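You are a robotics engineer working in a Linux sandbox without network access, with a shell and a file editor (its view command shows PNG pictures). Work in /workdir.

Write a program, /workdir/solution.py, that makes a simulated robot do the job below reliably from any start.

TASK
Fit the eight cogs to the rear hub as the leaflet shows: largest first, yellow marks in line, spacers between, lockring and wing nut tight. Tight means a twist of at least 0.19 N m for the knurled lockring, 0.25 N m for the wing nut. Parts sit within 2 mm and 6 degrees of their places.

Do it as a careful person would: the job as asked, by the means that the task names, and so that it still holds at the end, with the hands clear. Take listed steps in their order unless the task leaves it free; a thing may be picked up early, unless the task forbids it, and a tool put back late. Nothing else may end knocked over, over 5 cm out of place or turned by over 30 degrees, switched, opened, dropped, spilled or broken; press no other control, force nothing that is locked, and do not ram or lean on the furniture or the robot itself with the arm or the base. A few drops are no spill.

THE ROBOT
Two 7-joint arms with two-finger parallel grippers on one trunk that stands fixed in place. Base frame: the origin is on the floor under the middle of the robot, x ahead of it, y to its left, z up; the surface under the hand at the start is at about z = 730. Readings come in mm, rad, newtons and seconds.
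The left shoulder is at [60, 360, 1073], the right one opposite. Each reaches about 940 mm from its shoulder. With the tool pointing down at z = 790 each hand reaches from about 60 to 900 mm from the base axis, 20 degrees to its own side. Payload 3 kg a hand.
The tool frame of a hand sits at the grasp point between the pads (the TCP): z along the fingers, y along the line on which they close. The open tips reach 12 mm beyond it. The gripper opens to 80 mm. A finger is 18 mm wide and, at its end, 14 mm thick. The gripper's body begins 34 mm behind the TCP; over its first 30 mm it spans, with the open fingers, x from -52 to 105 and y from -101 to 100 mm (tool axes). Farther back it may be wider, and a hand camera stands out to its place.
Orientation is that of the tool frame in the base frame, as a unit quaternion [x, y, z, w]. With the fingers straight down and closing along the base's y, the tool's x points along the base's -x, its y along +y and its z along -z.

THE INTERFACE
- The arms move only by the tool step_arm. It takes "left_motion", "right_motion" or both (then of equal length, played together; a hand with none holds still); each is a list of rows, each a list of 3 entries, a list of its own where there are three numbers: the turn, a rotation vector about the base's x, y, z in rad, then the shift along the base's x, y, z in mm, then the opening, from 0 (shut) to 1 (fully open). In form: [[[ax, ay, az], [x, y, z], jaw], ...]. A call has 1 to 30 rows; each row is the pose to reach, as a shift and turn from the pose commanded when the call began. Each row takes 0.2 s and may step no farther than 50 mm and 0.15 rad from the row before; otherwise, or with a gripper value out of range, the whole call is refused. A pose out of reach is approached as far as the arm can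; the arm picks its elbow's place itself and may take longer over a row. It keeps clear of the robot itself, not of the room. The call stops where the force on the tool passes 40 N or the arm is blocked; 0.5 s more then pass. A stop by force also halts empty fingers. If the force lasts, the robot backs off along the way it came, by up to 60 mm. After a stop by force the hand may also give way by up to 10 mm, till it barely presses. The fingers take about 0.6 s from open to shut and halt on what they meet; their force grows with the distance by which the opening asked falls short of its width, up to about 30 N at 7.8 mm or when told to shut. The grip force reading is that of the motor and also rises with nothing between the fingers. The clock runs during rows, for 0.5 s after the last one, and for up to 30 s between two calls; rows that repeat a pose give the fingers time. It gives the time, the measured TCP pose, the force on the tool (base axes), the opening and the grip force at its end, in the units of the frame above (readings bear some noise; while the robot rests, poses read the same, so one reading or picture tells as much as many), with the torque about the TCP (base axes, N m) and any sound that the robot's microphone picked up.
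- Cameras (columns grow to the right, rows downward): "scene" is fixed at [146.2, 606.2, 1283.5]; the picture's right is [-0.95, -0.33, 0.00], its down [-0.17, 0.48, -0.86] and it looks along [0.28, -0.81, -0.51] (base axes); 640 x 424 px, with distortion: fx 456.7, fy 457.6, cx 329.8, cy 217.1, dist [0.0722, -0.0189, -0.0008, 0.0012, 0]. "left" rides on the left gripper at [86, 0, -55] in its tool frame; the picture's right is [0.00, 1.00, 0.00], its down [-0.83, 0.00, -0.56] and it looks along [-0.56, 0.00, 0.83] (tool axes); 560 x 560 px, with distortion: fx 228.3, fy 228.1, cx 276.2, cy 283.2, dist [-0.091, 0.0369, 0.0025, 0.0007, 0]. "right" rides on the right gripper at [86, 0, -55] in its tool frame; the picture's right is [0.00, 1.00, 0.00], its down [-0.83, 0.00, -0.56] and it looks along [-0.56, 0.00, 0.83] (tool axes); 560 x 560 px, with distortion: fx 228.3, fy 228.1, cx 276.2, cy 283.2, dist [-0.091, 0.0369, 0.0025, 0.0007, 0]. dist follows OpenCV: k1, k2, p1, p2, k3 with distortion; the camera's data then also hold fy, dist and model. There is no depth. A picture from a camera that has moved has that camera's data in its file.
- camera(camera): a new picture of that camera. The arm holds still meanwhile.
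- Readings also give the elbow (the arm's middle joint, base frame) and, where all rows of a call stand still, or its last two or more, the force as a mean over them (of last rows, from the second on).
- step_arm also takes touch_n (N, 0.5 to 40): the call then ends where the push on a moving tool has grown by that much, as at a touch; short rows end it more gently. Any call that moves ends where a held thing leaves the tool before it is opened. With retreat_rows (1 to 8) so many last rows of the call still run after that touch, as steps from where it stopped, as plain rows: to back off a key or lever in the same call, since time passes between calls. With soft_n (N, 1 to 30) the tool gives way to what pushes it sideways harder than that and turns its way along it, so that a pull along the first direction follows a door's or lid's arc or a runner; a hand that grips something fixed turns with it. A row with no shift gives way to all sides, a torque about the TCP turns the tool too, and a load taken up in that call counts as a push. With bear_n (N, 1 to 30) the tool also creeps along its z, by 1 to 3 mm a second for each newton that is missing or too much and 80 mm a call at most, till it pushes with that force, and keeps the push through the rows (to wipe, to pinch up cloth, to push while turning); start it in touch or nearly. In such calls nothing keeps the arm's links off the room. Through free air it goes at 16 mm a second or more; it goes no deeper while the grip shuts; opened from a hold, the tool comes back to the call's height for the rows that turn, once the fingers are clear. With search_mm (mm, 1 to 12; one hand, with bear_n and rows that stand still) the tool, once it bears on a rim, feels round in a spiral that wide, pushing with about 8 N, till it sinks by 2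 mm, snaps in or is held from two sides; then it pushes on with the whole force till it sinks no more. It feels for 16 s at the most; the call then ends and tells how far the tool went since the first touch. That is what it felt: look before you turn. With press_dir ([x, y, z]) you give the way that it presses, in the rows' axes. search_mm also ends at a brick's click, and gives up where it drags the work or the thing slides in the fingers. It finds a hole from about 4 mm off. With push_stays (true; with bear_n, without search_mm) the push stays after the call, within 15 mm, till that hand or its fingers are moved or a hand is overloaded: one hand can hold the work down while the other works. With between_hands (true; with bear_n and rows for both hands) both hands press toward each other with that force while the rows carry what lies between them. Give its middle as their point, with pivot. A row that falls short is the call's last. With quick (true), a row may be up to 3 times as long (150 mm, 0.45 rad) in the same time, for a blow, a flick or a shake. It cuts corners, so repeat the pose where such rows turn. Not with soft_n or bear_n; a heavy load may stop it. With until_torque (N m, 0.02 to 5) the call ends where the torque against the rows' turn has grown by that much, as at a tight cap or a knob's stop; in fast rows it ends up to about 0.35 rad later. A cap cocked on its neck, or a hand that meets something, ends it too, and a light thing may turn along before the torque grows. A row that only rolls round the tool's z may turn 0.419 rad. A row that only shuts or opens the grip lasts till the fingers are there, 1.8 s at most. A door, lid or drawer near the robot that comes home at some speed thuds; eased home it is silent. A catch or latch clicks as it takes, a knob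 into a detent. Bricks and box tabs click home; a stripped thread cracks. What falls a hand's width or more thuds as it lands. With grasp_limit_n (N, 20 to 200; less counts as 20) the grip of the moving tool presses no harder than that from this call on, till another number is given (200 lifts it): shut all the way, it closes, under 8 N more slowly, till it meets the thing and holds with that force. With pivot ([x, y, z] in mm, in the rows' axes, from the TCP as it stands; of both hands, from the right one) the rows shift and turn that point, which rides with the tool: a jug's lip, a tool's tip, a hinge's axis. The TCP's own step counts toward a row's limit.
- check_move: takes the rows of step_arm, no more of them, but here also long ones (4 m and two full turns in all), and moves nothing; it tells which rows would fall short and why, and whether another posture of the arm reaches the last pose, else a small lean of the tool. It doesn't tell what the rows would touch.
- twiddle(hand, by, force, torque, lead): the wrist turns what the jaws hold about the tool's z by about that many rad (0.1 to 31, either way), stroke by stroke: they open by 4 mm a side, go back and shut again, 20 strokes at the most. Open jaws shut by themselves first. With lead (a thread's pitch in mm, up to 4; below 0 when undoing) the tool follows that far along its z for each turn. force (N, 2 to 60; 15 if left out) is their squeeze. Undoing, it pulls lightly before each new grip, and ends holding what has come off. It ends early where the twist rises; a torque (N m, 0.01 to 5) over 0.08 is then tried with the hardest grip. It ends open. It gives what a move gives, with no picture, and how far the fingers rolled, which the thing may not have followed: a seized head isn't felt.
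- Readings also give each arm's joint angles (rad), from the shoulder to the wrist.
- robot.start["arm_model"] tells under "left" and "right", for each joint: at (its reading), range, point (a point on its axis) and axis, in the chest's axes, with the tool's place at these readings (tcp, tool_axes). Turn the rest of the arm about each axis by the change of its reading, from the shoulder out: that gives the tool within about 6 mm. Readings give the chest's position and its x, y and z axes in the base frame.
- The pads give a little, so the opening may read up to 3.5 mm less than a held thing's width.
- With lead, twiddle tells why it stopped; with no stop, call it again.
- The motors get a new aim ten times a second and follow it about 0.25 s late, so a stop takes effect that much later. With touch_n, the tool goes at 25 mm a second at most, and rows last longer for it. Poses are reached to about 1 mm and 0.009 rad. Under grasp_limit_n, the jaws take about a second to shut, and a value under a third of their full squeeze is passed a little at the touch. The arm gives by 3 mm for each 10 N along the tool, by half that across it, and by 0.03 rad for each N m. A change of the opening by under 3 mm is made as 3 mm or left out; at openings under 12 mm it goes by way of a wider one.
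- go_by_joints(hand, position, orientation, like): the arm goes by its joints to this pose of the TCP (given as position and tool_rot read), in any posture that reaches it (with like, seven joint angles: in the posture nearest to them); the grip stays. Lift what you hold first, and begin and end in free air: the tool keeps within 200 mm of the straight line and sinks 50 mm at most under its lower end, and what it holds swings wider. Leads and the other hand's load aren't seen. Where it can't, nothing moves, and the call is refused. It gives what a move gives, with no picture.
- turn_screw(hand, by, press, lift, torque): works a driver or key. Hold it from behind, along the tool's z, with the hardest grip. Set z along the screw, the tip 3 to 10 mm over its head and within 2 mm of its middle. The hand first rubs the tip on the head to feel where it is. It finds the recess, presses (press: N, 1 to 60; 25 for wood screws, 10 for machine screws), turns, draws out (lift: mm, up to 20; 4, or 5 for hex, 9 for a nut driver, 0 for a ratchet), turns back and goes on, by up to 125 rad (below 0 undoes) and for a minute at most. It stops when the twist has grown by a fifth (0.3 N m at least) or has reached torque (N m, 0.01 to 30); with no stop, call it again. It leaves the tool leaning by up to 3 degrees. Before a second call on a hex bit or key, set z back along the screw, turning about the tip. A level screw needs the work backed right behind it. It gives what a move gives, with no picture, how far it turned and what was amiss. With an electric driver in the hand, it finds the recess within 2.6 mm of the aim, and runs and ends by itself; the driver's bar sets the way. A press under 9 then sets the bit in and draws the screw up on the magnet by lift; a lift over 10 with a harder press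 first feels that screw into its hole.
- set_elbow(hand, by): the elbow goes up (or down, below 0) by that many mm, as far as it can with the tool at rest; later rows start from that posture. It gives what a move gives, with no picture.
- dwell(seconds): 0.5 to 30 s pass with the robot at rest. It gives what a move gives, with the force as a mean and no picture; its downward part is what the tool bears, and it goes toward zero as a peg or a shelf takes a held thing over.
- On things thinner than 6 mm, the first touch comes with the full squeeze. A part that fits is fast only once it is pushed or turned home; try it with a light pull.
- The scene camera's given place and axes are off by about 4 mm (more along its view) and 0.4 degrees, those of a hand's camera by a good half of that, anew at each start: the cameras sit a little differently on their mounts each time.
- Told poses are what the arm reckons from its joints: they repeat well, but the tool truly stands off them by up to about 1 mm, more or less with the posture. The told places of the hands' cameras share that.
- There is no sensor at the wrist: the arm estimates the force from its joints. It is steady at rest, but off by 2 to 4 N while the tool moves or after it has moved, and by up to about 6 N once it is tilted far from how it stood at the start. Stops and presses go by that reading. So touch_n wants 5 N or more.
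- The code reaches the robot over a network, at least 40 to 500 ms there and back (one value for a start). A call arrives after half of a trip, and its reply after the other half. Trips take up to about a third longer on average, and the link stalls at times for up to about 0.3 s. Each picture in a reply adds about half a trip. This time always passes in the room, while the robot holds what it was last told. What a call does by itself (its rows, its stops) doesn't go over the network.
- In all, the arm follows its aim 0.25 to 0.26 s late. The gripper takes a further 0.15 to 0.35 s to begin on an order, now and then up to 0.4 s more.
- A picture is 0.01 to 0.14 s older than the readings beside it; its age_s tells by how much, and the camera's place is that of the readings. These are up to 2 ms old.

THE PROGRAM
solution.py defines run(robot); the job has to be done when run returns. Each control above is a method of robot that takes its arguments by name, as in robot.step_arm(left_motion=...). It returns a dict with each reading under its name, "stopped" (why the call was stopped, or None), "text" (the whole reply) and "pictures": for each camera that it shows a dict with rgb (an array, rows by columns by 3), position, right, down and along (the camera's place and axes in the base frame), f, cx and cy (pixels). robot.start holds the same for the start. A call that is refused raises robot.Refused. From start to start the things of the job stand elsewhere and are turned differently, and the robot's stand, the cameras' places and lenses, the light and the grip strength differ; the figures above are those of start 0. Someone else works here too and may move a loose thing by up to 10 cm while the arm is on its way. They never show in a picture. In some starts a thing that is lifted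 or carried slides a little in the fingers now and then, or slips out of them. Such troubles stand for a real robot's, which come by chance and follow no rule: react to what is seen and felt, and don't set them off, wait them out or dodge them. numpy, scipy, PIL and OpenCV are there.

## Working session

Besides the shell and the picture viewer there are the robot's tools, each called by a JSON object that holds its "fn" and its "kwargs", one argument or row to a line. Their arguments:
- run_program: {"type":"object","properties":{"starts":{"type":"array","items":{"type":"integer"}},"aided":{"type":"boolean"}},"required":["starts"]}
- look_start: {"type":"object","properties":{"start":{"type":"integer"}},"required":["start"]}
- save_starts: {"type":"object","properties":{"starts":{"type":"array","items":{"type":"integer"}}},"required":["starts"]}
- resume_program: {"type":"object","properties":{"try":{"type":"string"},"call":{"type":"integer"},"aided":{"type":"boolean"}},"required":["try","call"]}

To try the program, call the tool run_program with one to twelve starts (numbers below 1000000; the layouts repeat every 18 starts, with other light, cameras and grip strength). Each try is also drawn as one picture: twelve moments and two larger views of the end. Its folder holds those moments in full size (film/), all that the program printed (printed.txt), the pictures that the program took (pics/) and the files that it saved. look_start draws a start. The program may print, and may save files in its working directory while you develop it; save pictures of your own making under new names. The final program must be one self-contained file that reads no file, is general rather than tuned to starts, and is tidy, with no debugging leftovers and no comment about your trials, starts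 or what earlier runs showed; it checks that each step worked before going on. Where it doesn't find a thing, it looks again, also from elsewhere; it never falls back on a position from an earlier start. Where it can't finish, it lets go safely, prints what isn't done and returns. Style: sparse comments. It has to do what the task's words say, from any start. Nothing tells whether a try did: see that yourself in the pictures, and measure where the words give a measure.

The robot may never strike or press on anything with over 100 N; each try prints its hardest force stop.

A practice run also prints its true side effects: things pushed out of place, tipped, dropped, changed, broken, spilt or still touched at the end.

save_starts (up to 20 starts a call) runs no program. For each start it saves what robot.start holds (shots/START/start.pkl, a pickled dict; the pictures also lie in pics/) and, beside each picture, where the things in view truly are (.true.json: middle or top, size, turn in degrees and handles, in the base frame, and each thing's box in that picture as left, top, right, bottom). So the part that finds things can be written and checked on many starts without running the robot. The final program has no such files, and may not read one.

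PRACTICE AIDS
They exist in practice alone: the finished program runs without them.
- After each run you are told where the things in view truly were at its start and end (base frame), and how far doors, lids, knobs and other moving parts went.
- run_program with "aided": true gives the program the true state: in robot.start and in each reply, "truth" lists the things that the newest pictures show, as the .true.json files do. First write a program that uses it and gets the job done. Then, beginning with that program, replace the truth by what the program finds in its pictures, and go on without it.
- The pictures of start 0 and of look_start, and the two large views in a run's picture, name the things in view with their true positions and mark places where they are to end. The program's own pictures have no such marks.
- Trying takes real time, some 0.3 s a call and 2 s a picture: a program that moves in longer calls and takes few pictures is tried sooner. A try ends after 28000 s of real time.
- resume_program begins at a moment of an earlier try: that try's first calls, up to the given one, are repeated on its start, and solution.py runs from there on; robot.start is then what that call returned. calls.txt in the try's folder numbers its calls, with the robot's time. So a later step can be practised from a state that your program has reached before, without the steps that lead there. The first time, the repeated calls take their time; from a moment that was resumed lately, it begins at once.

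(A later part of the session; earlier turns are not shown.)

```bash
cd /workdir; ls; ls src dev; wc -l src/*; cat dev/build.sh; cat dev/lg; cat dev/sm
```

```text
dev
pics
runs
shots
solution.py
src
start0
dev:
base.py
build.sh
bundle.py
cam.py
exp1.py
exp2.py
exp3.py
exp4.py
exp5.py
exp6.py
fit.py
foot.pkl
kin.py
lg
load.py
mont.py
p.py
pnp.py
pr
sm
survey.py

src:
a_head.py
b_vision.py
c_parts.py
d_arm.py
e_plan.py
f_job.py
z_log.py
   78 src/a_head.py
  266 src/b_vision.py
  356 src/c_parts.py
  162 src/d_arm.py
   87 src/e_plan.py
  484 src/f_job.py
  109 src/z_log.py
 1542 total
#!/bin/bash
# build.sh [clean | expfile]
cd /workdir
cat src/[a-y]_*.py > /tmp/sol.py
if [ "$1" != clean ]; then
python3 - "$1" <<'P'
import sys
z=open('/workdir/src/z_log.py').read()
if sys.argv[1]: z=z.replace('#EXP',open(sys.argv[1]).read())
open('/tmp/sol.py','a').write(z)
P
fi
python3 -m py_compile /tmp/sol.py && cp /tmp/sol.py solution.py && wc -l solution.py
#!/bin/bash
# lg folder from to : compact log between calls
awk -v a=${2:-0} -v b=${3:-99999} '{n=substr($2,2)+0} n>=a && n<=b || $2 !~ /^#/' /workdir/runs/$1/log.txt | grep -vE '^\s*[0-9.]+ #[0-9]+ +(> (let_go|spot_hub|in_hand|deep_enough|line_up|thread_on|take |approach|mount|check)|look |< (line_up|thread_on|mount|take ))' | sed -E "s/ q [-0-9. ]+ (-?[0-9.]+) / q7 \1 /; s/ cpu [0-9.]+//; s/\{'bear_n.*went since the first touch:/FEEL/; s/'//g; s/ step / /; s/ +/ /g; s/; the commanded pose is now the measured one//; s/stopped in row/STOP/" | cut -c1-${4:-200}
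#!/usr/bin/env python3
# compact summary of runs: only what is out of the ordinary
import sys,re,glob
for f in sys.argv[1:]:
  for d in sorted(glob.glob(f'/workdir/runs/{f}*')):
    out=[]; tw=[]; part=''; real=''
    for l in open(d+'/log.txt'):
        l=re.sub(r' +',' ',l.strip())
        m=re.match(r'(\S+) #(\d+) (.*)',l)
        if not m:
            if 'Error' in l: out.append('\n  '+l[:150])
            continue
        t,c,r=m.groups()
        if r.startswith('====='): part=re.match(r'=+ (.*) real',r)[1].replace('-tooth cog','T').replace('spacer ','s')
        elif r.startswith('real'): real=r
        elif r.startswith('< let_go'): tw.append(r.split()[2].replace('0.','.'))
        elif r.startswith('CHECK'):
            k=re.match(r'CHECK (.*) (\S+) dz (\S+) (.*)',r)
            if tw or float(k[2])<0.45 or abs(float(k[3]))>2.5 and not (part=='21T' and float(k[3])>8):
                out.append(f"{part}:{k[2][1:]}/{k[3]}"+(' tw '+' '.join(tw[-4:])+f' n{len(tw)}' if tw else '')); tw=[]
        elif r.startswith('! mount') or 'REFUSED' in r or r.startswith('Not ') or 'not seen clearly' in r: out.append(f'\n  [{t} #{c} {part} {r[:90]}]')
        elif 'passed its limit' in r: out.append(f'[#{c} {part} FORCE]')
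        elif 'heard' in r: out.append(f'[#{c} {re.search("heard: [a-z ]*",r)[0]}]')
        elif r.startswith('< deep_enough False'): out.append(f'[#{c} {part} shallow]')
        elif r.startswith('> search') and '[]' not in r: out.append(f'[#{c} {part} search]')
        elif r=='end': out.append(f'END {t}s {real}')
    print(d.split('/')[-1],' '.join(out))
```

```bash
cd /workdir; cat src/f_job.py
```

```text
# ---------------------------------------------------------------- the job

SIDEWAYS = aim(90, -90, 90)  # the right hand, level, with one finger above the other


class Job:
    def __init__(self, robot):
        self.robot = robot
        self.left, self.right = self.arms = Arm(robot, 'left'), Arm(robot, 'right')
        self.busy = self.right
        self.hub = self.mat = self.leaflet = None
        self.places, self.clarity = {}, {}
        self.supports, self.mounted, self.duds = [], [], []

    def other(self, arm):
        return self.right if arm is self.left else self.left

    # ---- looking

    def go(self, arm, goal, pace=45.0):
        """Travel, with the other hand out of the way."""
        self.busy, other = arm, self.other(arm)
        aside = goal.p[1] + 290 * other.sign
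        if (aside - other.tool.p[1]) * other.sign > 10:
            other.travel(Pose([self.hub.p[0], aside, CRUISE + 30], other.tool.R))
        arm.travel(goal, pace)

    def look(self, arm):
        view = arm.look()
        view.solids = hub_solids(self.hub, self.mounted)
        return view

    def look_down(self, x, y, z):
        arm = self.left if y > self.hub.p[1] else self.right
        self.go(arm, Pose([x, y, z], aim(0, 34)))
        return self.look(arm)

    def survey(self):
        for x, y in ((570, 210), (480, 150), (640, 260)):
            views = []
            for arm in self.arms:
                arm.reach(Pose([x, y * arm.sign - 40, TABLE + 310], aim(0, 34)), rest=2)
                picture = arm.picture()
                arm.eye.calibrate([picture, self.robot.start['pictures'][arm.side]], arm.width)
                views.append(arm.eye.view(picture, arm.tool, arm.width))
            self.hub = Pose(hub_spot(views, WORKSPACE))
            for arm, view in zip(self.arms, views):
                arm.eye.mat[:] = mat_tint([view], self.hub.p)
            self.mat = mat_area(views)
            if self.find_stripe():
                break
        else:
            raise Setback('the hub was not found')
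        closer = [self.look_down(self.hub.p[0] + 50, self.hub.p[1] + y, CRUISE - 20) for y in (-100, -280, 100, 300)]
        self.leaflet = leaflet_foot(views + closer, self.mat)
        self.take_stock(closer, WORKSPACE, ORDER)
        self.search([part for part in ORDER if part not in self.places])
        spacers = [self.places.pop(part) for part in SPACERS if part in self.places]
        self.places.update(zip(SPACERS, sorted(spacers, key=lambda pose: apart(pose.p, self.hub.p))))
        self.clarity.update({part: 1.0 for part in SPACERS})
        self.supports = [solid for part, pose in self.places.items() if abs(pose.p[2] - part.stand) < 1
                         for solid in part.support(pose)]

    def find_stripe(self):
        for arm, yaw in ((self.right, 0), (self.right, 120), (self.left, -120)):
            self.go(arm, Pose(raised(self.hub.p, CRUISE), aim(yaw)))
            view = self.look(arm)
            if not self.spot_hub([view], 12):
                return False
            share, stripe = max(bearing(view, YELLOW, self.hub, (17,), z)[::-1] for z in (-10, -17, -24))
            if share > 0.025:
                turns = [Pose(self.hub.p, turn(Z, stripe + off)) for off in span(8, 2)]
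                self.hub = hunt(view, BLOCK, turns, np.zeros((1, 3)))
                return self.spot_hub([view])
        return False

    def spot_hub(self, views, reach=3, newest=()):
        """Bring the hub's pose up to date from the first view, and refine it with all."""
        steps, mounted = span(reach, 1 + reach // 50), [*self.mounted, *newest]
        whole, edges = hub_edges(mounted, coarse=True), hub_edges(mounted)
        hub = hunt(views[0], whole, [self.hub], lattice(steps, steps, [0]))
        for view in views:
            view.solids = hub_solids(hub, mounted)
        block = fit(views[:1], BLOCK, hub, (2, 2, 0, 0, 0, 2))
        if agreement(views[0], BLOCK, block) > 0.4:
            hub = Pose(hub.p, block.R)
        hub = fit(views, edges, Pose(raised(hub.p, FREEHUB_TOP), hub.R), (2, 2, 0.5 * (len(views) > 1), 0, 0, 0))
        if max(agreement(view, outline, hub) for view in views for outline in (whole, edges)) < 0.33:
            return False
        self.hub = hub
        return True

    def could_rest(self, part, pose):
        """Whether there is something under a part at that height."""
        x, y, _ = abs(self.hub.inverse().place(pose.p))
        on_mat = all(low < at < high for at, (low, high) in zip(pose.p, self.mat))
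        floor = BLOCK_TOP if x < 45 and y < 60 else MAT if on_mat else TABLE
        heights = [floor + part.height / 2] + [part.stand] * (floor == MAT)
        return min(abs(pose.p[2] - z) for z in heights) < 1

    def take_stock(self, views, area, parts, fallen=False):
        """Note where these parts lie."""
        area = overlap(area, self.mat, 28)
        claims = [(self.clarity[part], part, pose) for part, pose in self.places.items() if part not in parts]
        seen = {}
        for part in parts:
            kind = SPACERS[0] if part in SPACERS else part
            if kind not in seen:
                seen[kind] = sightings(views, kind, area, fallen)
            shunned = [(self.hub.p, 30)] + [(p, 10) for dud, p in self.duds if dud is part]
            shunned += [(pose.p, 14) for _, other, pose in claims if other in SPACERS and other not in parts]
            claims += [(quality, part, pose) for quality, pose in seen[kind]
                       if quality > CLEAR and self.could_rest(part, pose)
                       and all(apart(pose.p, p) > reach for p, reach in shunned)]
        settled = allot(claims)
        self.clarity = {part: quality for part, (quality, _) in settled.items()}
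        self.places = {part: pose for part, (_, pose) in settled.items()}

    def search(self, parts):
        """Look over the whole mat from lower down, beginning near the busy hand, till these parts are found."""
        (near, far), (first, last) = self.mat
        stations = lattice((near + 110, far - 50), np.linspace(first + 80, last - 80, 4))
        for x, y in sorted(stations, key=lambda station: apart(station, self.busy.tool.p + 40 * X)):
            parts = [part for part in parts if part not in self.places]
            if not parts:
                return
            low = apart((x, y), self.hub.p) > 150 or abs(y - self.hub.p[1]) > 130
            view = self.look_down(x, y, TABLE + 140 if low else CRUISE - 20)
            self.take_stock([view], around(view.pose.p, 150), parts, fallen=True)

    # ---- taking a part

    def solids(self, part):
        hub = [(centre, radius, top) for centre, radius, _, top in hub_solids(self.hub, self.mounted)]
        block = [(p, 24, BLOCK_TOP) for p in self.hub.place(lattice((-25, 0, 25), (-40, -13, 13, 40), [0]))]
        others = [solid for other, pose in self.places.items() if other is not part for solid in other.bulk(pose)]
        return hub + block + others + self.supports

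    def choose(self, part, pose, tried):
        solids = self.solids(part)

        def awkwardness(grip):
            place = over_hub(grip.arm, part, grip.held, self.hub, part.entry)
            if part.width > OPEN:
                return abs(wrap(lean_and_yaw(place.R)[1] + 90)) / 5
            across = (pose.p[1] - self.hub.p[1]) * grip.arm.sign < 0
            rank = part.holds.index(grip.choice[1]) if grip.choice[1] in part.holds else 0
            return (strain(grip.arm, grip.tool) + strain(grip.arm, place) + 3 * across + rank + grip.bend / 3
                    + 0.5 * (grip.choice[2] < 0) + 4 * tried.count((grip.arm, grip.choice[1:])))

        arms = [self.left] if part.width > OPEN else self.arms
        best, least = None, np.inf
        for cost, grip in sorted(((awkwardness(grip), grip) for arm in arms for grip in grips(arm, part, pose)),
                                 key=lambda item: item[0]):
            if cost < least:
                cost += (np.maximum(7 - grip.gaps(solids, self.leaflet), 0) ** 2).sum() / 5
                best, least = (grip, cost) if cost < least else (best, least)
        return best if best.gaps(solids, self.leaflet).min() > -2 else None

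    def approach(self, part, tried):
        """Hover over a part and see it from close; the grip for it."""
        for _ in range(6):
            if part not in self.places:
                self.search([part])
            if part not in self.places:
                self.duds = []
                raise Missing('it was not found')
            expected = self.places[part]
            grip = self.choose(part, expected, tried)
            if grip is None:
                self.duds.append((part, self.places.pop(part).p))
                continue
            arm = grip.arm
            arm.jaw = grip.jaw
            self.go(arm, Pose(raised(grip.tool.p + grip.slide, expected.p[2] + 52), grip.tool.R))
            view = self.look(arm)
            quality, pose = pin_down(view, part, expected, 4)
            if quality > CLEAR:
                self.places[part] = pose
                yaw = min(part.grip_yaws(pose), key=lambda a: abs(wrap(a - expected.yaw - grip.choice[0])))
                if abs(wrap(yaw - expected.yaw - grip.choice[0])) < 12:
                    return Grip(arm, part, pose, yaw, *grip.choice[1:])
            else:
                self.take_stock([view], around(expected.p, 120), [part], fallen=True)
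                if part not in self.places:
                    self.duds.append((part, expected.p))
        raise Setback('it was not where it seemed to be')

    def take(self, part, grip):
        arm, forked = grip.arm, part.width > OPEN
        short = arm.touch(grip.tool.moved(grip.slide))
        if grip.slide.any() and short < 2.5:
            arm.settle(grip.tool.moved(grip.slide))
            short = arm.touch(grip.tool, 3)
        if short > 2.5:
            raise Setback('the fingers met something beside it')
        if forked:
            arm.grip(75)
        else:
            arm.shut()
            if abs(arm.width - part.width + 0.7) > 1.8:
                arm.grip(grip.jaw)
                raise Setback('the fingers did not close on it')
        held = Pose(grip.held.p * [1, 0, 1] + forked * 2.4 * Z, grip.held.R)
        arm.reach(arm.tool.moved(16 * Z), pace=2 if forked else 5)
        del self.places[part]
        return held

    # ---- putting it on

    def in_hand(self, view, part, guess, tool):
        """The pose of a held part, which may have slid or swung between the pads; None if it doesn't show."""
        spin, swing = 3 * bool(part.teeth), 24 * (part.bore > 15)
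        steady = fit([view], part.outline, guess, (2, 2, 0.05, 0, 0, spin))
        swings = [Pose(guess.p, turn(tool.R[:, 1], angle) @ guess.R) for angle in span(swing, 4)]
        slid = hunt(view, part.outline, swings, lattice(span(6, 1.5), [0], span(6, 1.5)) @ tool.R.T)
        slid = fit([view], part.outline, slid, (2, 2, 2, swing / 8, swing / 8, spin))
        doubt = 0.12 if part.radius > 15 else 0.3  # the distance of a small thing is hard to tell
        if part.quality(view, slid) - doubt > max(part.quality(view, steady), 0.12):
            return slid
        return steady if part.quality(view, steady) > 0.25 else None

    def line_up(self, arm, part, held):
        """Bring a held part right over the axle; its pose in the hand."""
        views = []
        for back in (70, 0):
            goal = over_hub(arm, part, held, self.hub, AXLE_TOP + 18 + part.height / 2)
            goal = goal.moved(back * behind(goal.R))
            if back:
                self.go(arm, goal, 15 if part.width > OPEN else 45)
            else:
                arm.reach(goal, 15, rest=2)
            view = self.look(arm)
            view.solids = []
            pose = self.in_hand(view, part, arm.tool @ held, arm.tool)
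            if pose is None and not abs(arm.width - part.width) < 3:
                raise Setback('it is no longer in the hand')
            pose = pose or arm.tool @ held
            held = arm.tool.inverse() @ pose
            hide(view, part, pose)
            views.append(view)
            if not any(self.spot_hub(views, reach) for reach in (3, 20, 110)):
                raise Setback('the hub was not seen')
        return held

    def thread_on(self, arm, part, held, line_up):
        """Feel a held part onto the hub and lower it as far as the hand can go."""
        for twist in (0, 1.5, -1.5, 3, -3):
            held = line_up(arm, part, held)
            hub = Pose(self.hub.p, turn(Z, twist) @ self.hub.R)
            start = over_hub(arm, part, held, hub, part.entry + 2.5 + hub.p[2] - FREEHUB_TOP)
            if arm.touch(start) < 4:
                arm.settle(start)
                arm.feel()
                if self.deep_enough(arm, part, held):
                    return held
            arm.reach(Pose(raised(arm.tool.p, start.p[2] + 12), arm.tool.R), pace=5)
        raise Setback('it would not go on')

    def deep_enough(self, arm, part, held):
        middle = (arm.tool @ held).p
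        deepest = part.seat + 7.5 if part.stroke else part.entry - (2.6 if part.bore > 15 else 10)
        return middle[2] - self.hub.p[2] + FREEHUB_TOP < deepest and apart(middle, self.hub.p) < 8

    def hand_over(self, part, held):
        """The widest cog rides in the left hand's fork till the right hand has pinched its rim."""
        giver, taker = self.arms
        held = self.line_up(giver, part, held)
        if giver.touch(over_hub(giver, part, held, self.hub, FREEHUB_TOP + 16)) > 2.5:
            raise Setback('it caught on the axle')
        pinch = Pose((giver.tool @ held).p - 35 * Y + 0.5 * Z, SIDEWAYS)
        taker.jaw = 24
        taker.reach(Pose(raised(self.hub.p - 220 * Y, CRUISE), SIDEWAYS))
        taker.reach(pinch.moved(-55 * Y), rest=1)
        if taker.touch(pinch) < 3:
            taker.grip(0)
            if 0.6 < taker.width < 4:
                return taker.tool.inverse() @ giver.tool @ held
        self.unpinch()
        raise Setback('the other hand missed it')

    def lower_pinched(self, part, held):
        giver, taker = self.arms
        giver.grip(OPEN)
        giver.reach(giver.tool.moved(-1.5 * Z))
        giver.reach(giver.tool.moved(40 * Y), pace=5)
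        giver.reach(giver.tool.moved(60 * Y + 65 * Z))
        giver.reach(Pose(raised(self.hub.p + 80 * Y, CRUISE - 10), aim(90, 34)))
        giver.reach(Pose(raised(self.hub.p + 50 * Y, AXLE_TOP + 20), aim(90, 34)), rest=2)
        try:
            self.thread_on(taker, part, held, self.watch_pinched)
            taker.reach(Pose(raised(taker.tool.p, FREEHUB_TOP - 6), SIDEWAYS), pace=3)
        finally:
            self.unpinch()

    def unpinch(self):
        arm = self.right
        arm.grip(30)
        arm.reach(arm.tool.moved(-32 * Y), pace=5)
        arm.reach(arm.tool.moved(-40 * Y + 50 * Z))
        arm.reach(Pose(raised(self.hub.p - 220 * Y, CRUISE + 40), SIDEWAYS))
        arm.reach(Pose(arm.tool.p, aim(0)))

    def watch_pinched(self, arm, part, held):
        view = self.look(self.left)
        view.solids = []
        view.blank(arm.tool.place(finger_points(0, 4)))
        pose = self.in_hand(view, part, arm.tool @ held, arm.tool)
        if pose is None:
            raise Setback('it is no longer in the hand')
        hide(view, part, pose)
        self.spot_hub([view])
        return arm.tool.inverse() @ pose

    def screw_down(self, arm, part, held):
        """Turn a threaded part home stroke by stroke, going down with its 1 mm pitch."""
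        if lean(arm.tool.R @ DOWN) > 2:
            over = (arm.tool @ held).p + part.holds[0][1] * Z
            arm.grip(part.clear)
            arm.reach(Pose(over, aim(lean_and_yaw(arm.tool.R)[1])), pace=5, rest=1)
        room = arm.tool.p[2] - part.lowest
        turns = sunk = 0.0
        while turns < 10:
            if arm.roll_left() < 1:
                if lean(arm.tool.R @ DOWN) > 0.9:
                    arm.play([(-lean_and_yaw(arm.tool.R)[0], np.zeros(3))])
                arm.roll(-part.stroke, part.clear, sink=min(turns, room) - sunk)
                sunk = min(turns, room)
            left = arm.roll_left()
            free = arm.roll(min(left, part.stroke), 0, **part.running)
            turns += max(left - arm.roll_left(), 0.5) / (2 * np.pi)
            twist = arm.let_go(part.clear)
            if (turns > 6.6 or part is NUT and (twist > 0.2 or not free)) and self.nip_up(arm, part):
                return
        raise Setback('it does not get tight')

    def nip_up(self, arm, part):
        """Short turns with no stop, since a stop springs back and loosens; whether the part is tight."""
        twists = []
        while len(twists) < 3 or len(twists) < 7 and max(twists[-2:]) > 0.12:
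            if arm.roll_left() < 0.2:
                arm.roll(-part.stroke, part.clear)
            arm.roll(0.2, 0, 0.05)
            twists.append(arm.let_go(part.clear))
            if len(twists) > 1 and min(twists[-1], np.mean(twists[-2:])) > part.twist:
                print(f'{part.name}: tight at {np.mean(twists[-2:]):.2f} N m')
                return True
        return False

    def put_back(self, part, grip):
        arm = grip.arm
        arm.rise(CRUISE - 15, pace=15)
        self.go(arm, grip.tool.moved(25 * Z), 15)
        arm.touch(grip.tool)
        arm.grip(grip.jaw)
        arm.touch(arm.tool.moved(grip.slide), 3)
        self.places[part] = grip.tool @ grip.held

    def mount(self, part, tried):
        grip = self.approach(part, tried)
        tried.append((grip.arm, grip.choice[1:]))
        arm, held, forked = grip.arm, self.take(part, grip), part.width > OPEN
        try:
            held = self.hand_over(part, held) if forked else self.thread_on(arm, part, held, self.line_up)
        except Setback:
            if forked or arm.width > part.width - 4:
                self.put_back(part, grip)
            raise
        if forked:
            self.lower_pinched(part, held)
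        elif part.stroke:
            self.screw_down(arm, part, held)
        else:
            arm.move(arm.tool.moved(Z))
            arm.grip(arm.width + 10)
        arm.rise(CRUISE - 15)

    # ---- checking

    def see_on_hub(self, arm, part):
        """Look at the hub from the side; the part's pose on it, or None."""
        arm.jaw = OPEN
        beside = raised(self.hub.p + 125 * arm.sign * Y, max(part.seat, FREEHUB_TOP) + 25)
        self.go(arm, Pose(beside, aim(90 * arm.sign, 34)))
        view = self.look(arm)
        if not (part.stroke and self.spot_hub([view], 12, [part])):
            any(self.spot_hub([view], reach) for reach in (3, 20))
        view.solids = hub_solids(self.hub, self.mounted)
        askew = 2 * (part.bore > 15)
        seat = Pose(raised(self.hub.p, part.seat), self.hub.R)
        tilts = [Pose(seat.p, turn(turn(Z, side)[:, 0], 9) @ seat.R) for side in range(0, 360, 45) if askew]
        heights = np.arange(-2, max(part.entry - part.seat, 6) + 2, 0.5)
        pose = hunt(view, part.outline, [seat] + tilts, lattice(span(1.5, 1.5), [0], heights))
        pose = fit([view], part.outline, pose, (1, 0.3, 2, askew, askew, 0))
        return part.face_on(view, pose) if part.quality(view, pose) > part.plain else None

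    def tap_down(self, part, pose):
        """Press on the high side of a wide cog that hangs askew on the splines."""
        high = -level(pose.R[:, 2])
        arm = self.left if high[1] > 0 else self.right
        spot, R = self.hub.p + 36 * high, aim(np.clip(heading(high) * arm.sign, 30, 120) * arm.sign, 34)
        arm.jaw = 0
        self.go(arm, Pose(raised(spot, pose.p[2] + 32), R))
        arm.touch(Pose(raised(spot, part.seat + 19), R))
        arm.rise(CRUISE - 15)

    def screw_further(self, part, pose):
        arm, tool = self.busy, Pose(pose.p + part.holds[0][1] * Z, aim(wrap(pose.yaw, 180)))
        arm.jaw = part.clear
        self.go(arm, Pose(raised(tool.p, CRUISE), tool.R))
        arm.touch(tool)
        self.screw_down(arm, part, tool.inverse() @ pose)
        arm.rise(CRUISE - 15)

    def is_on(self, part):
        """Whether a part shows on the hub, from either side. One that sits too high is helped down."""
        for help_left in (2, 1, 0):
            poses = []
            for arm in (self.busy, self.other(self.busy)):
                poses += filter(None, [self.see_on_hub(arm, part)])
                if poses and poses[-1].p[2] < part.seat + 3.5:
                    return True
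                if poses and lean(poses[-1].R) > 5:
                    break
            if not poses:
                return False
            pose = min(poses, key=lambda pose: pose.p[2])
            if help_left and part.stroke:
                self.screw_further(part, pose)
            elif help_left and part.radius > 39:
                self.tap_down(part, pose)
            elif not part.stroke and pose.p[2] < part.entry - 2:
                return True  # what merely hangs on the splines goes down under the next part
        raise Setback(f'the {part.name} sits too high')

    def fit_part(self, part):
        tried, put_on = [], False
        for _ in range(5):
            try:
                self.mount(part, tried)
                put_on = at_hub = True
            except (Setback, self.robot.Refused) as why:
                missing = isinstance(why, Missing)
                if missing and put_on:
                    return print(f'{part.name}: put on, but not seen clearly')
                print(f'{part.name}: {why}')
                self.free_hands()
                at_hub = missing or part not in self.places and apart(self.busy.tool.p, self.hub.p) < 100
            if at_hub and self.is_on(part):
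                return
        raise Setback(f'the {part.name} kept failing')

    def free_hands(self):
        for arm in self.arms:
            arm.grip(OPEN if arm.width > 65 else arm.width + 12)
            arm.move(Pose(raised(arm.tool.p, max(arm.tool.p[2], CRUISE)), arm.tool.R), pace=15)

    def stand_clear(self):
        self.free_hands()
        for arm in self.arms:
            arm.jaw = OPEN
            arm.move(Pose([480, 300 * arm.sign - 60, CRUISE + 80], aim(0)))


def hide(view, part, pose):
    faces = [-part.height / 2, part.height / 2]
    reach = 28 if part is NUT else part.radius + 1
    hole = pose.place(circle(part.bore - 1.5).points) if part.height < 5 else None
    view.blank(pose.place(np.vstack([circle(reach, z).points for z in faces])), hole)


def run(robot):
    job = Job(robot)
    try:
        job.survey()
        for part in ORDER:
            job.fit_part(part)
            job.mounted.append(part)
        print('All parts are fitted.')
    except (Setback, robot.Refused) as why:
        print(f'Not fitted ({why}):', ', '.join(part.name for part in ORDER if part not in job.mounted))
    job.stand_clear()
```

```bash
cd /workdir; cat src/a_head.py src/d_arm.py src/e_plan.py
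```

```text
"""Fit eight cogs, their spacers, the lockring, sleeve, washer and wing nut to a rear hub."""
from functools import cached_property, lru_cache
from itertools import product

import cv2
import numpy as np
from scipy.optimize import linear_sum_assignment
from scipy.spatial.transform import Rotation

X, Y, Z = np.eye(3)
UPRIGHT = np.eye(3)
DOWN = np.diag([-1.0, 1.0, -1.0])


def turn(axis, degrees):
    return Rotation.from_rotvec(np.radians(degrees) * np.asarray(axis, float)).as_matrix()


def rotvec(R):
    return Rotation.from_matrix(R).as_rotvec()


def aim(yaw, tilt=0.0, roll=0.0):
    """Tool axes: fingers down, with the wrist leaning by tilt toward yaw."""
    return turn(Z, yaw) @ turn(Y, tilt) @ DOWN @ turn(Z, roll)


def unit(v):
    return v / (np.linalg.norm(v, axis=-1, keepdims=True) + 1e-12)


def wrap(degrees, period=360.0):
    return (degrees + period / 2) % period - period / 2


def heading(v):
    return np.degrees(np.arctan2(v[1], v[0]))


def lean(R):
    return np.degrees(np.arccos(np.clip(R[2, 2], -1, 1)))


def apart(a, b):
    return float(np.hypot(a[0] - b[0], a[1] - b[1]))


def raised(p, z):
    return np.array([p[0], p[1], z], float)


def lattice(*axes):
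    return np.array(list(product(*axes)), float)


def span(half, step):
    return np.arange(-half, half + step / 2, step)


class Pose:
    def __init__(self, p, R=UPRIGHT):
        self.p, self.R = np.array(p, float), R

    def __matmul__(self, other):
        return Pose(self.p + self.R @ other.p, self.R @ other.R)

    def inverse(self):
        return Pose(-self.p @ self.R, self.R.T)

    def place(self, points):
        return self.p + np.asarray(points, float) @ self.R.T

    def moved(self, shift):
        return Pose(self.p + shift, self.R)

    @property
    def yaw(self):
        return heading(self.R[:, 0])


# ---------------------------------------------------------------- arms

CRUISE = TABLE + 220
STILL = (np.zeros(3), np.zeros(3))


class Setback(Exception):
    """A step that didn't work."""


class Missing(Setback):
    """A part that is nowhere on the tray."""


def lean_and_yaw(R):
    swing = unit(np.cross(-Z, R[:, 2])) * np.arccos(np.clip(-R[2, 2], -1, 1))
    return swing, heading((Rotation.from_rotvec(-swing).as_matrix() @ R @ DOWN)[:, 0])


class Arm:
    def __init__(self, robot, side):
        self.robot, self.side, self.reply = robot, side, robot.start
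        self.sign = 1 if side == 'left' else -1
        self.shoulder = np.array([60.0, 360 * self.sign, 1073])
        self.roll_range = robot.start['arm_model'][side]['range'][6]
        self.jaw = OPEN
        self.eye = Eye(robot.start['pictures'][side], self.tool)

    def reading(self, name):
        return np.array(self.reply[f'{self.side}_{name}'], float)

    @property
    def tool(self):
        return Pose(self.reading('position'), Rotation.from_quat(self.reading('tool_rot')).as_matrix())

    @property
    def width(self):
        return float(self.reading('width'))

    @property
    def joints(self):
        return self.reading('joint angles')

    def picture(self):
        return self.robot.camera(camera=self.side)['pictures'][self.side]

    def look(self):
        return self.eye.view(self.picture(), self.tool, self.width)

    def eased(self, p, R):
        """Tool axes, leaned outward as far as the wrist needs to stay off the shoulder."""
        out = unit((p - self.shoulder) * [1, 1, 0])
        for _ in range(4):
            room = np.linalg.norm(p - 207 * R[..., 2] - 88 * out - self.shoulder, axis=-1, keepdims=True)
            R = Rotation.from_rotvec(np.cross(Z, out) * np.maximum(228 - room, 0) / 207).as_matrix() @ R
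        return R

    def wrist_roll(self, pose):
        """About where the last joint stands for a pose, in degrees."""
        swing, yaw = lean_and_yaw(pose.R)
        upright = self.sign * (self.unwound(yaw) - heading(pose.p - self.shoulder))
        return upright - 55 * min(np.linalg.norm(swing) / 0.6, 1)

    def unwound(self, yaw):
        return wrap(yaw + 30 * self.sign) - 30 * self.sign

    def way(self, goal, unwind):
        """Places and axes from here to a goal, turning the way round that the last joint allows."""
        start = self.tool
        (swing, yaw), (last_swing, last_yaw) = lean_and_yaw(start.R), lean_and_yaw(goal.R)
        by_joint = heading(start.p - self.shoulder) + self.sign * np.degrees(self.joints[6])
        yaw = by_joint + wrap(yaw - by_joint)
        twist = wrap(last_yaw - yaw)
        if unwind or abs(twist) > 20:
            twist = self.unwound(last_yaw) - yaw
        t = np.linspace(0, 1, 120)[:, None]
        places = start.p + t * (goal.p - start.p)
        axes = (Rotation.from_rotvec(swing + t * (last_swing - swing))
                * Rotation.from_rotvec(np.radians(yaw + t * twist) * Z)).as_matrix() @ DOWN
        return places, self.eased(places, axes)

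    def play(self, steps, **options):
        """Run steps of (turn, shift); False if they were stopped."""
        rows = [[by.tolist(), shift.tolist(), min(self.jaw / OPEN, 1.0)] for by, shift in steps]
        self.reply = self.robot.step_arm(**{f'{self.side}_motion': rows}, **options)
        if 'left the tool' in (self.reply['stopped'] or ''):
            raise Setback('it slipped out of the fingers')
        return not self.reply['stopped']

    def move(self, goal, pace=45.0, rest=0, unwind=False, **options):
        """Go straight to a pose, pace mm to the row; False if stopped on the way."""
        for _ in range(4):
            start = self.tool
            places, axes = self.way(goal, unwind)
            path = np.vstack([np.zeros(6), np.hstack([rotvec(axes @ start.R.T), places - start.p])])
            turns, shifts = (np.linalg.norm(np.diff(half, axis=0), axis=1) for half in (path[:, :3], path[:, 3:]))
            due = np.hstack([0, np.cumsum(np.maximum(turns / 0.14, shifts / pace) + 1e-9)])
            until = due[due <= 20][-1]
            marks = np.linspace(0, until, int(np.ceil(until)) + 1)[1:]
            steps = [(row[:3], row[3:]) for row in np.stack([np.interp(marks, due, column) for column in path.T], 1)]
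            if not self.play(steps + steps[-1:] * rest, **options):
                return False
            if until == due[-1]:
                break
        return True

    def reach(self, goal, pace=45.0, rest=0, unwind=False):
        if not self.move(goal, pace, rest, unwind) or np.linalg.norm(self.tool.p - goal.p) > 8:
            raise Setback('the arm was held up')

    def settle(self, goal):
        if np.linalg.norm(self.tool.p - goal.p) > 0.3:
            self.move(goal, rest=1)

    def rise(self, z, pace=45.0):
        if self.tool.p[2] < z - 2:
            self.reach(Pose(raised(self.tool.p, z), self.tool.R), pace)

    def travel(self, goal, pace=45.0):
        """Go to a pose over the top of everything and come to rest there."""
        far = apart(goal.p, self.tool.p) > 25 or np.linalg.norm(rotvec(goal.R @ self.tool.R.T)) > 0.3
        low = goal.p[2] < CRUISE - 25
        if far:
            self.rise(np.clip(goal.p[2], CRUISE - 20, CRUISE), pace)
        if far and low:
            self.reach(Pose(raised(goal.p, CRUISE), goal.R), pace, unwind=True)
        self.reach(goal, pace, rest=2, unwind=far and not low)

    def touch(self, goal, pace=5.0):
        """Go to a pose gently; how far short of it the tool stopped."""
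        self.move(goal, pace, touch_n=8)
        return float(np.linalg.norm(self.tool.p - goal.p))

    def grip(self, jaw, **options):
        self.jaw = min(jaw, OPEN)
        self.play([STILL] * 3, **options)

    def shut(self):
        self.grip(0, grasp_limit_n=20)
        self.grip(0, grasp_limit_n=200)

    def let_go(self, jaw):
        """Open the fingers; the twist that they held, which is free of the wrist's drift this way."""
        before = self.reading('wrist_torque')[2]
        self.grip(jaw)
        return before - self.reading('wrist_torque')[2]

    def feel(self):
        """Feel for the fit and push down as far as it goes."""
        self.play([STILL] * 3, bear_n=5, search_mm=3, press_dir=[0, 0, -1])

    def roll(self, by, jaw, rate=0.41, sink=0.0, **options):
        """Set the jaws, then roll about the upright, clockwise from above; False if stopped."""
        self.jaw = jaw
        return self.play([(-t * by * Z, -t * sink * Z) for t in np.linspace(0, 1, int(abs(by) / rate) + 2)], **options)

    def roll_left(self):
        """How far the wrist can still roll clockwise."""
        low, high = self.roll_range
        return (self.joints[6] - low if self.sign > 0 else high - self.joints[6]) - 0.15


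# ---------------------------------------------------------------- choosing a grip

LEAFLET_SLOPE = np.radians(65)


def filled(boxes, step):
    return np.vstack([lattice(*(np.linspace(a, b, int(abs(b - a) / step) + 2) for a, b in box)) for box in boxes])


PALM = filled([((-20, 20), (-101, 101), (-34, -106)), ((-27, 27), (-45, 45), (-42, -106)),
               ((-52, -27), (-16, 16), (-45, -80)), ((27, 75), (-12, 12), (-55, -90)),
               ((75, 105), (-22, 22), (-50, -81)), ((-40, 40), (-40, 40), (-110, -180))], 13)


@lru_cache
def finger_points(shut, opened):
    boxes = [((-9, 9), (side * (shut / 2 + near), side * (opened / 2 + far)), z) for side in (-1, 1)
             for near, far, z in ((0, 14.6, (-5.5, 12)), (9, 20, (-13, -6)), (15, 27, (-34, -20)))]
    return filled(boxes, 6)


def level(v):
    return unit(v * [1, 1, 0])


def behind(R):
    """The level direction from the TCP away from the hand's camera."""
    return level(-R[:, 0] - R[:, 2])


class Grip:
    """A way to take a part: the tool's pose, the opening, and the level shift to come in from."""

    def __init__(self, arm, part, pose, yaw, hold, slide=0.0):
        tilt, rise = hold
        self.arm, self.choice = arm, (yaw - pose.yaw, hold, slide)
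        self.jaw = min(part.width + 15, OPEN)
        self.fingers = finger_points(min(part.width, 75), self.jaw)
        p = pose.p + rise * Z + tilt / 24 * turn(Z, yaw)[:, 0]
        R = arm.eased(p, aim(yaw, tilt))
        self.bend = np.degrees(np.linalg.norm(rotvec(R @ aim(yaw, tilt).T)))
        floor = min(MAT, pose.p[2] - (part.radius if toppled(pose) else part.height / 2))
        self.tool = Pose(raised(p, max(p[2], floor + 0.5 - (self.fingers @ R[2]).min())), R)
        self.slide = slide * behind(R)
        self.held = self.tool.inverse() @ pose
        if toppled(pose) and self.held.R[0, 2] < 0:
            self.held.R = self.held.R @ turn(X, 180)

    def gaps(self, solids, leaflet):
        """How near the hand comes to each solid, to the mat, and to the leaflet that leans back behind the mat."""
        shifts = [share * self.slide for share in ((0, 0.5, 1) if self.slide.any() else (0,))]
        palm, fingers = (np.vstack([self.tool.place(body) + by for by in shifts]) for body in (PALM, self.fingers))
        points = np.vstack([palm, fingers])
        before = np.interp(points[:, 1], *leaflet) - points[:, 0]
        off_leaflet = before * np.sin(LEAFLET_SLOPE) + (points[:, 2] - TABLE) * np.cos(LEAFLET_SLOPE)
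        gaps = [palm[:, 2].min() - MAT, off_leaflet.min()]
        for centre, radius, top in solids:
            low = points[points[:, 2] < top + 10]
            if len(low) and apart(centre, self.tool.p) < 220:
                gaps.append(np.maximum(np.hypot(*(low[:, :2] - centre[:2]).T) - radius, low[:, 2] - top).min())
        return np.array(gaps)


def grips(arm, part, pose):
    flat = toppled(pose) or pose.p[2] < MAT + 4
    holds = ((0, 0.0),) if flat else part.holds
    slides = (36, -36) if part.width > OPEN else (22, -22) if part.width > OPEN - 5 else (0,)
    choices = product(holds, part.grip_yaws(pose), slides)
    return [Grip(arm, part, pose, yaw, hold, slide) for hold, yaw, slide in choices]


def over_hub(arm, part, held, hub, z):
    """The tool pose that holds a part level over the hub, with its middle at height z."""
    swing, yaw = lean_and_yaw(held.R.T)
    wanted = 90 * arm.sign if np.linalg.norm(swing) > 0.25 else 0
    return Pose(raised(hub.p, z), turn(Z, hub.yaw if part.teeth else wanted - yaw)) @ held.inverse()


def strain(arm, tool):
    """How awkward a pose is for an arm."""
    swing, yaw = lean_and_yaw(tool.R)
    roll = arm.wrist_roll(tool)
    easy = 85 * arm.sign if np.linalg.norm(swing) > 0.25 else 0
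    stretch = max(apart(tool.p, arm.shoulder) - 680, 0)
    return (wrap(yaw - easy) / 45) ** 2 / 2 + max(roll - 95, -185 - roll, 0) + stretch / 10
```

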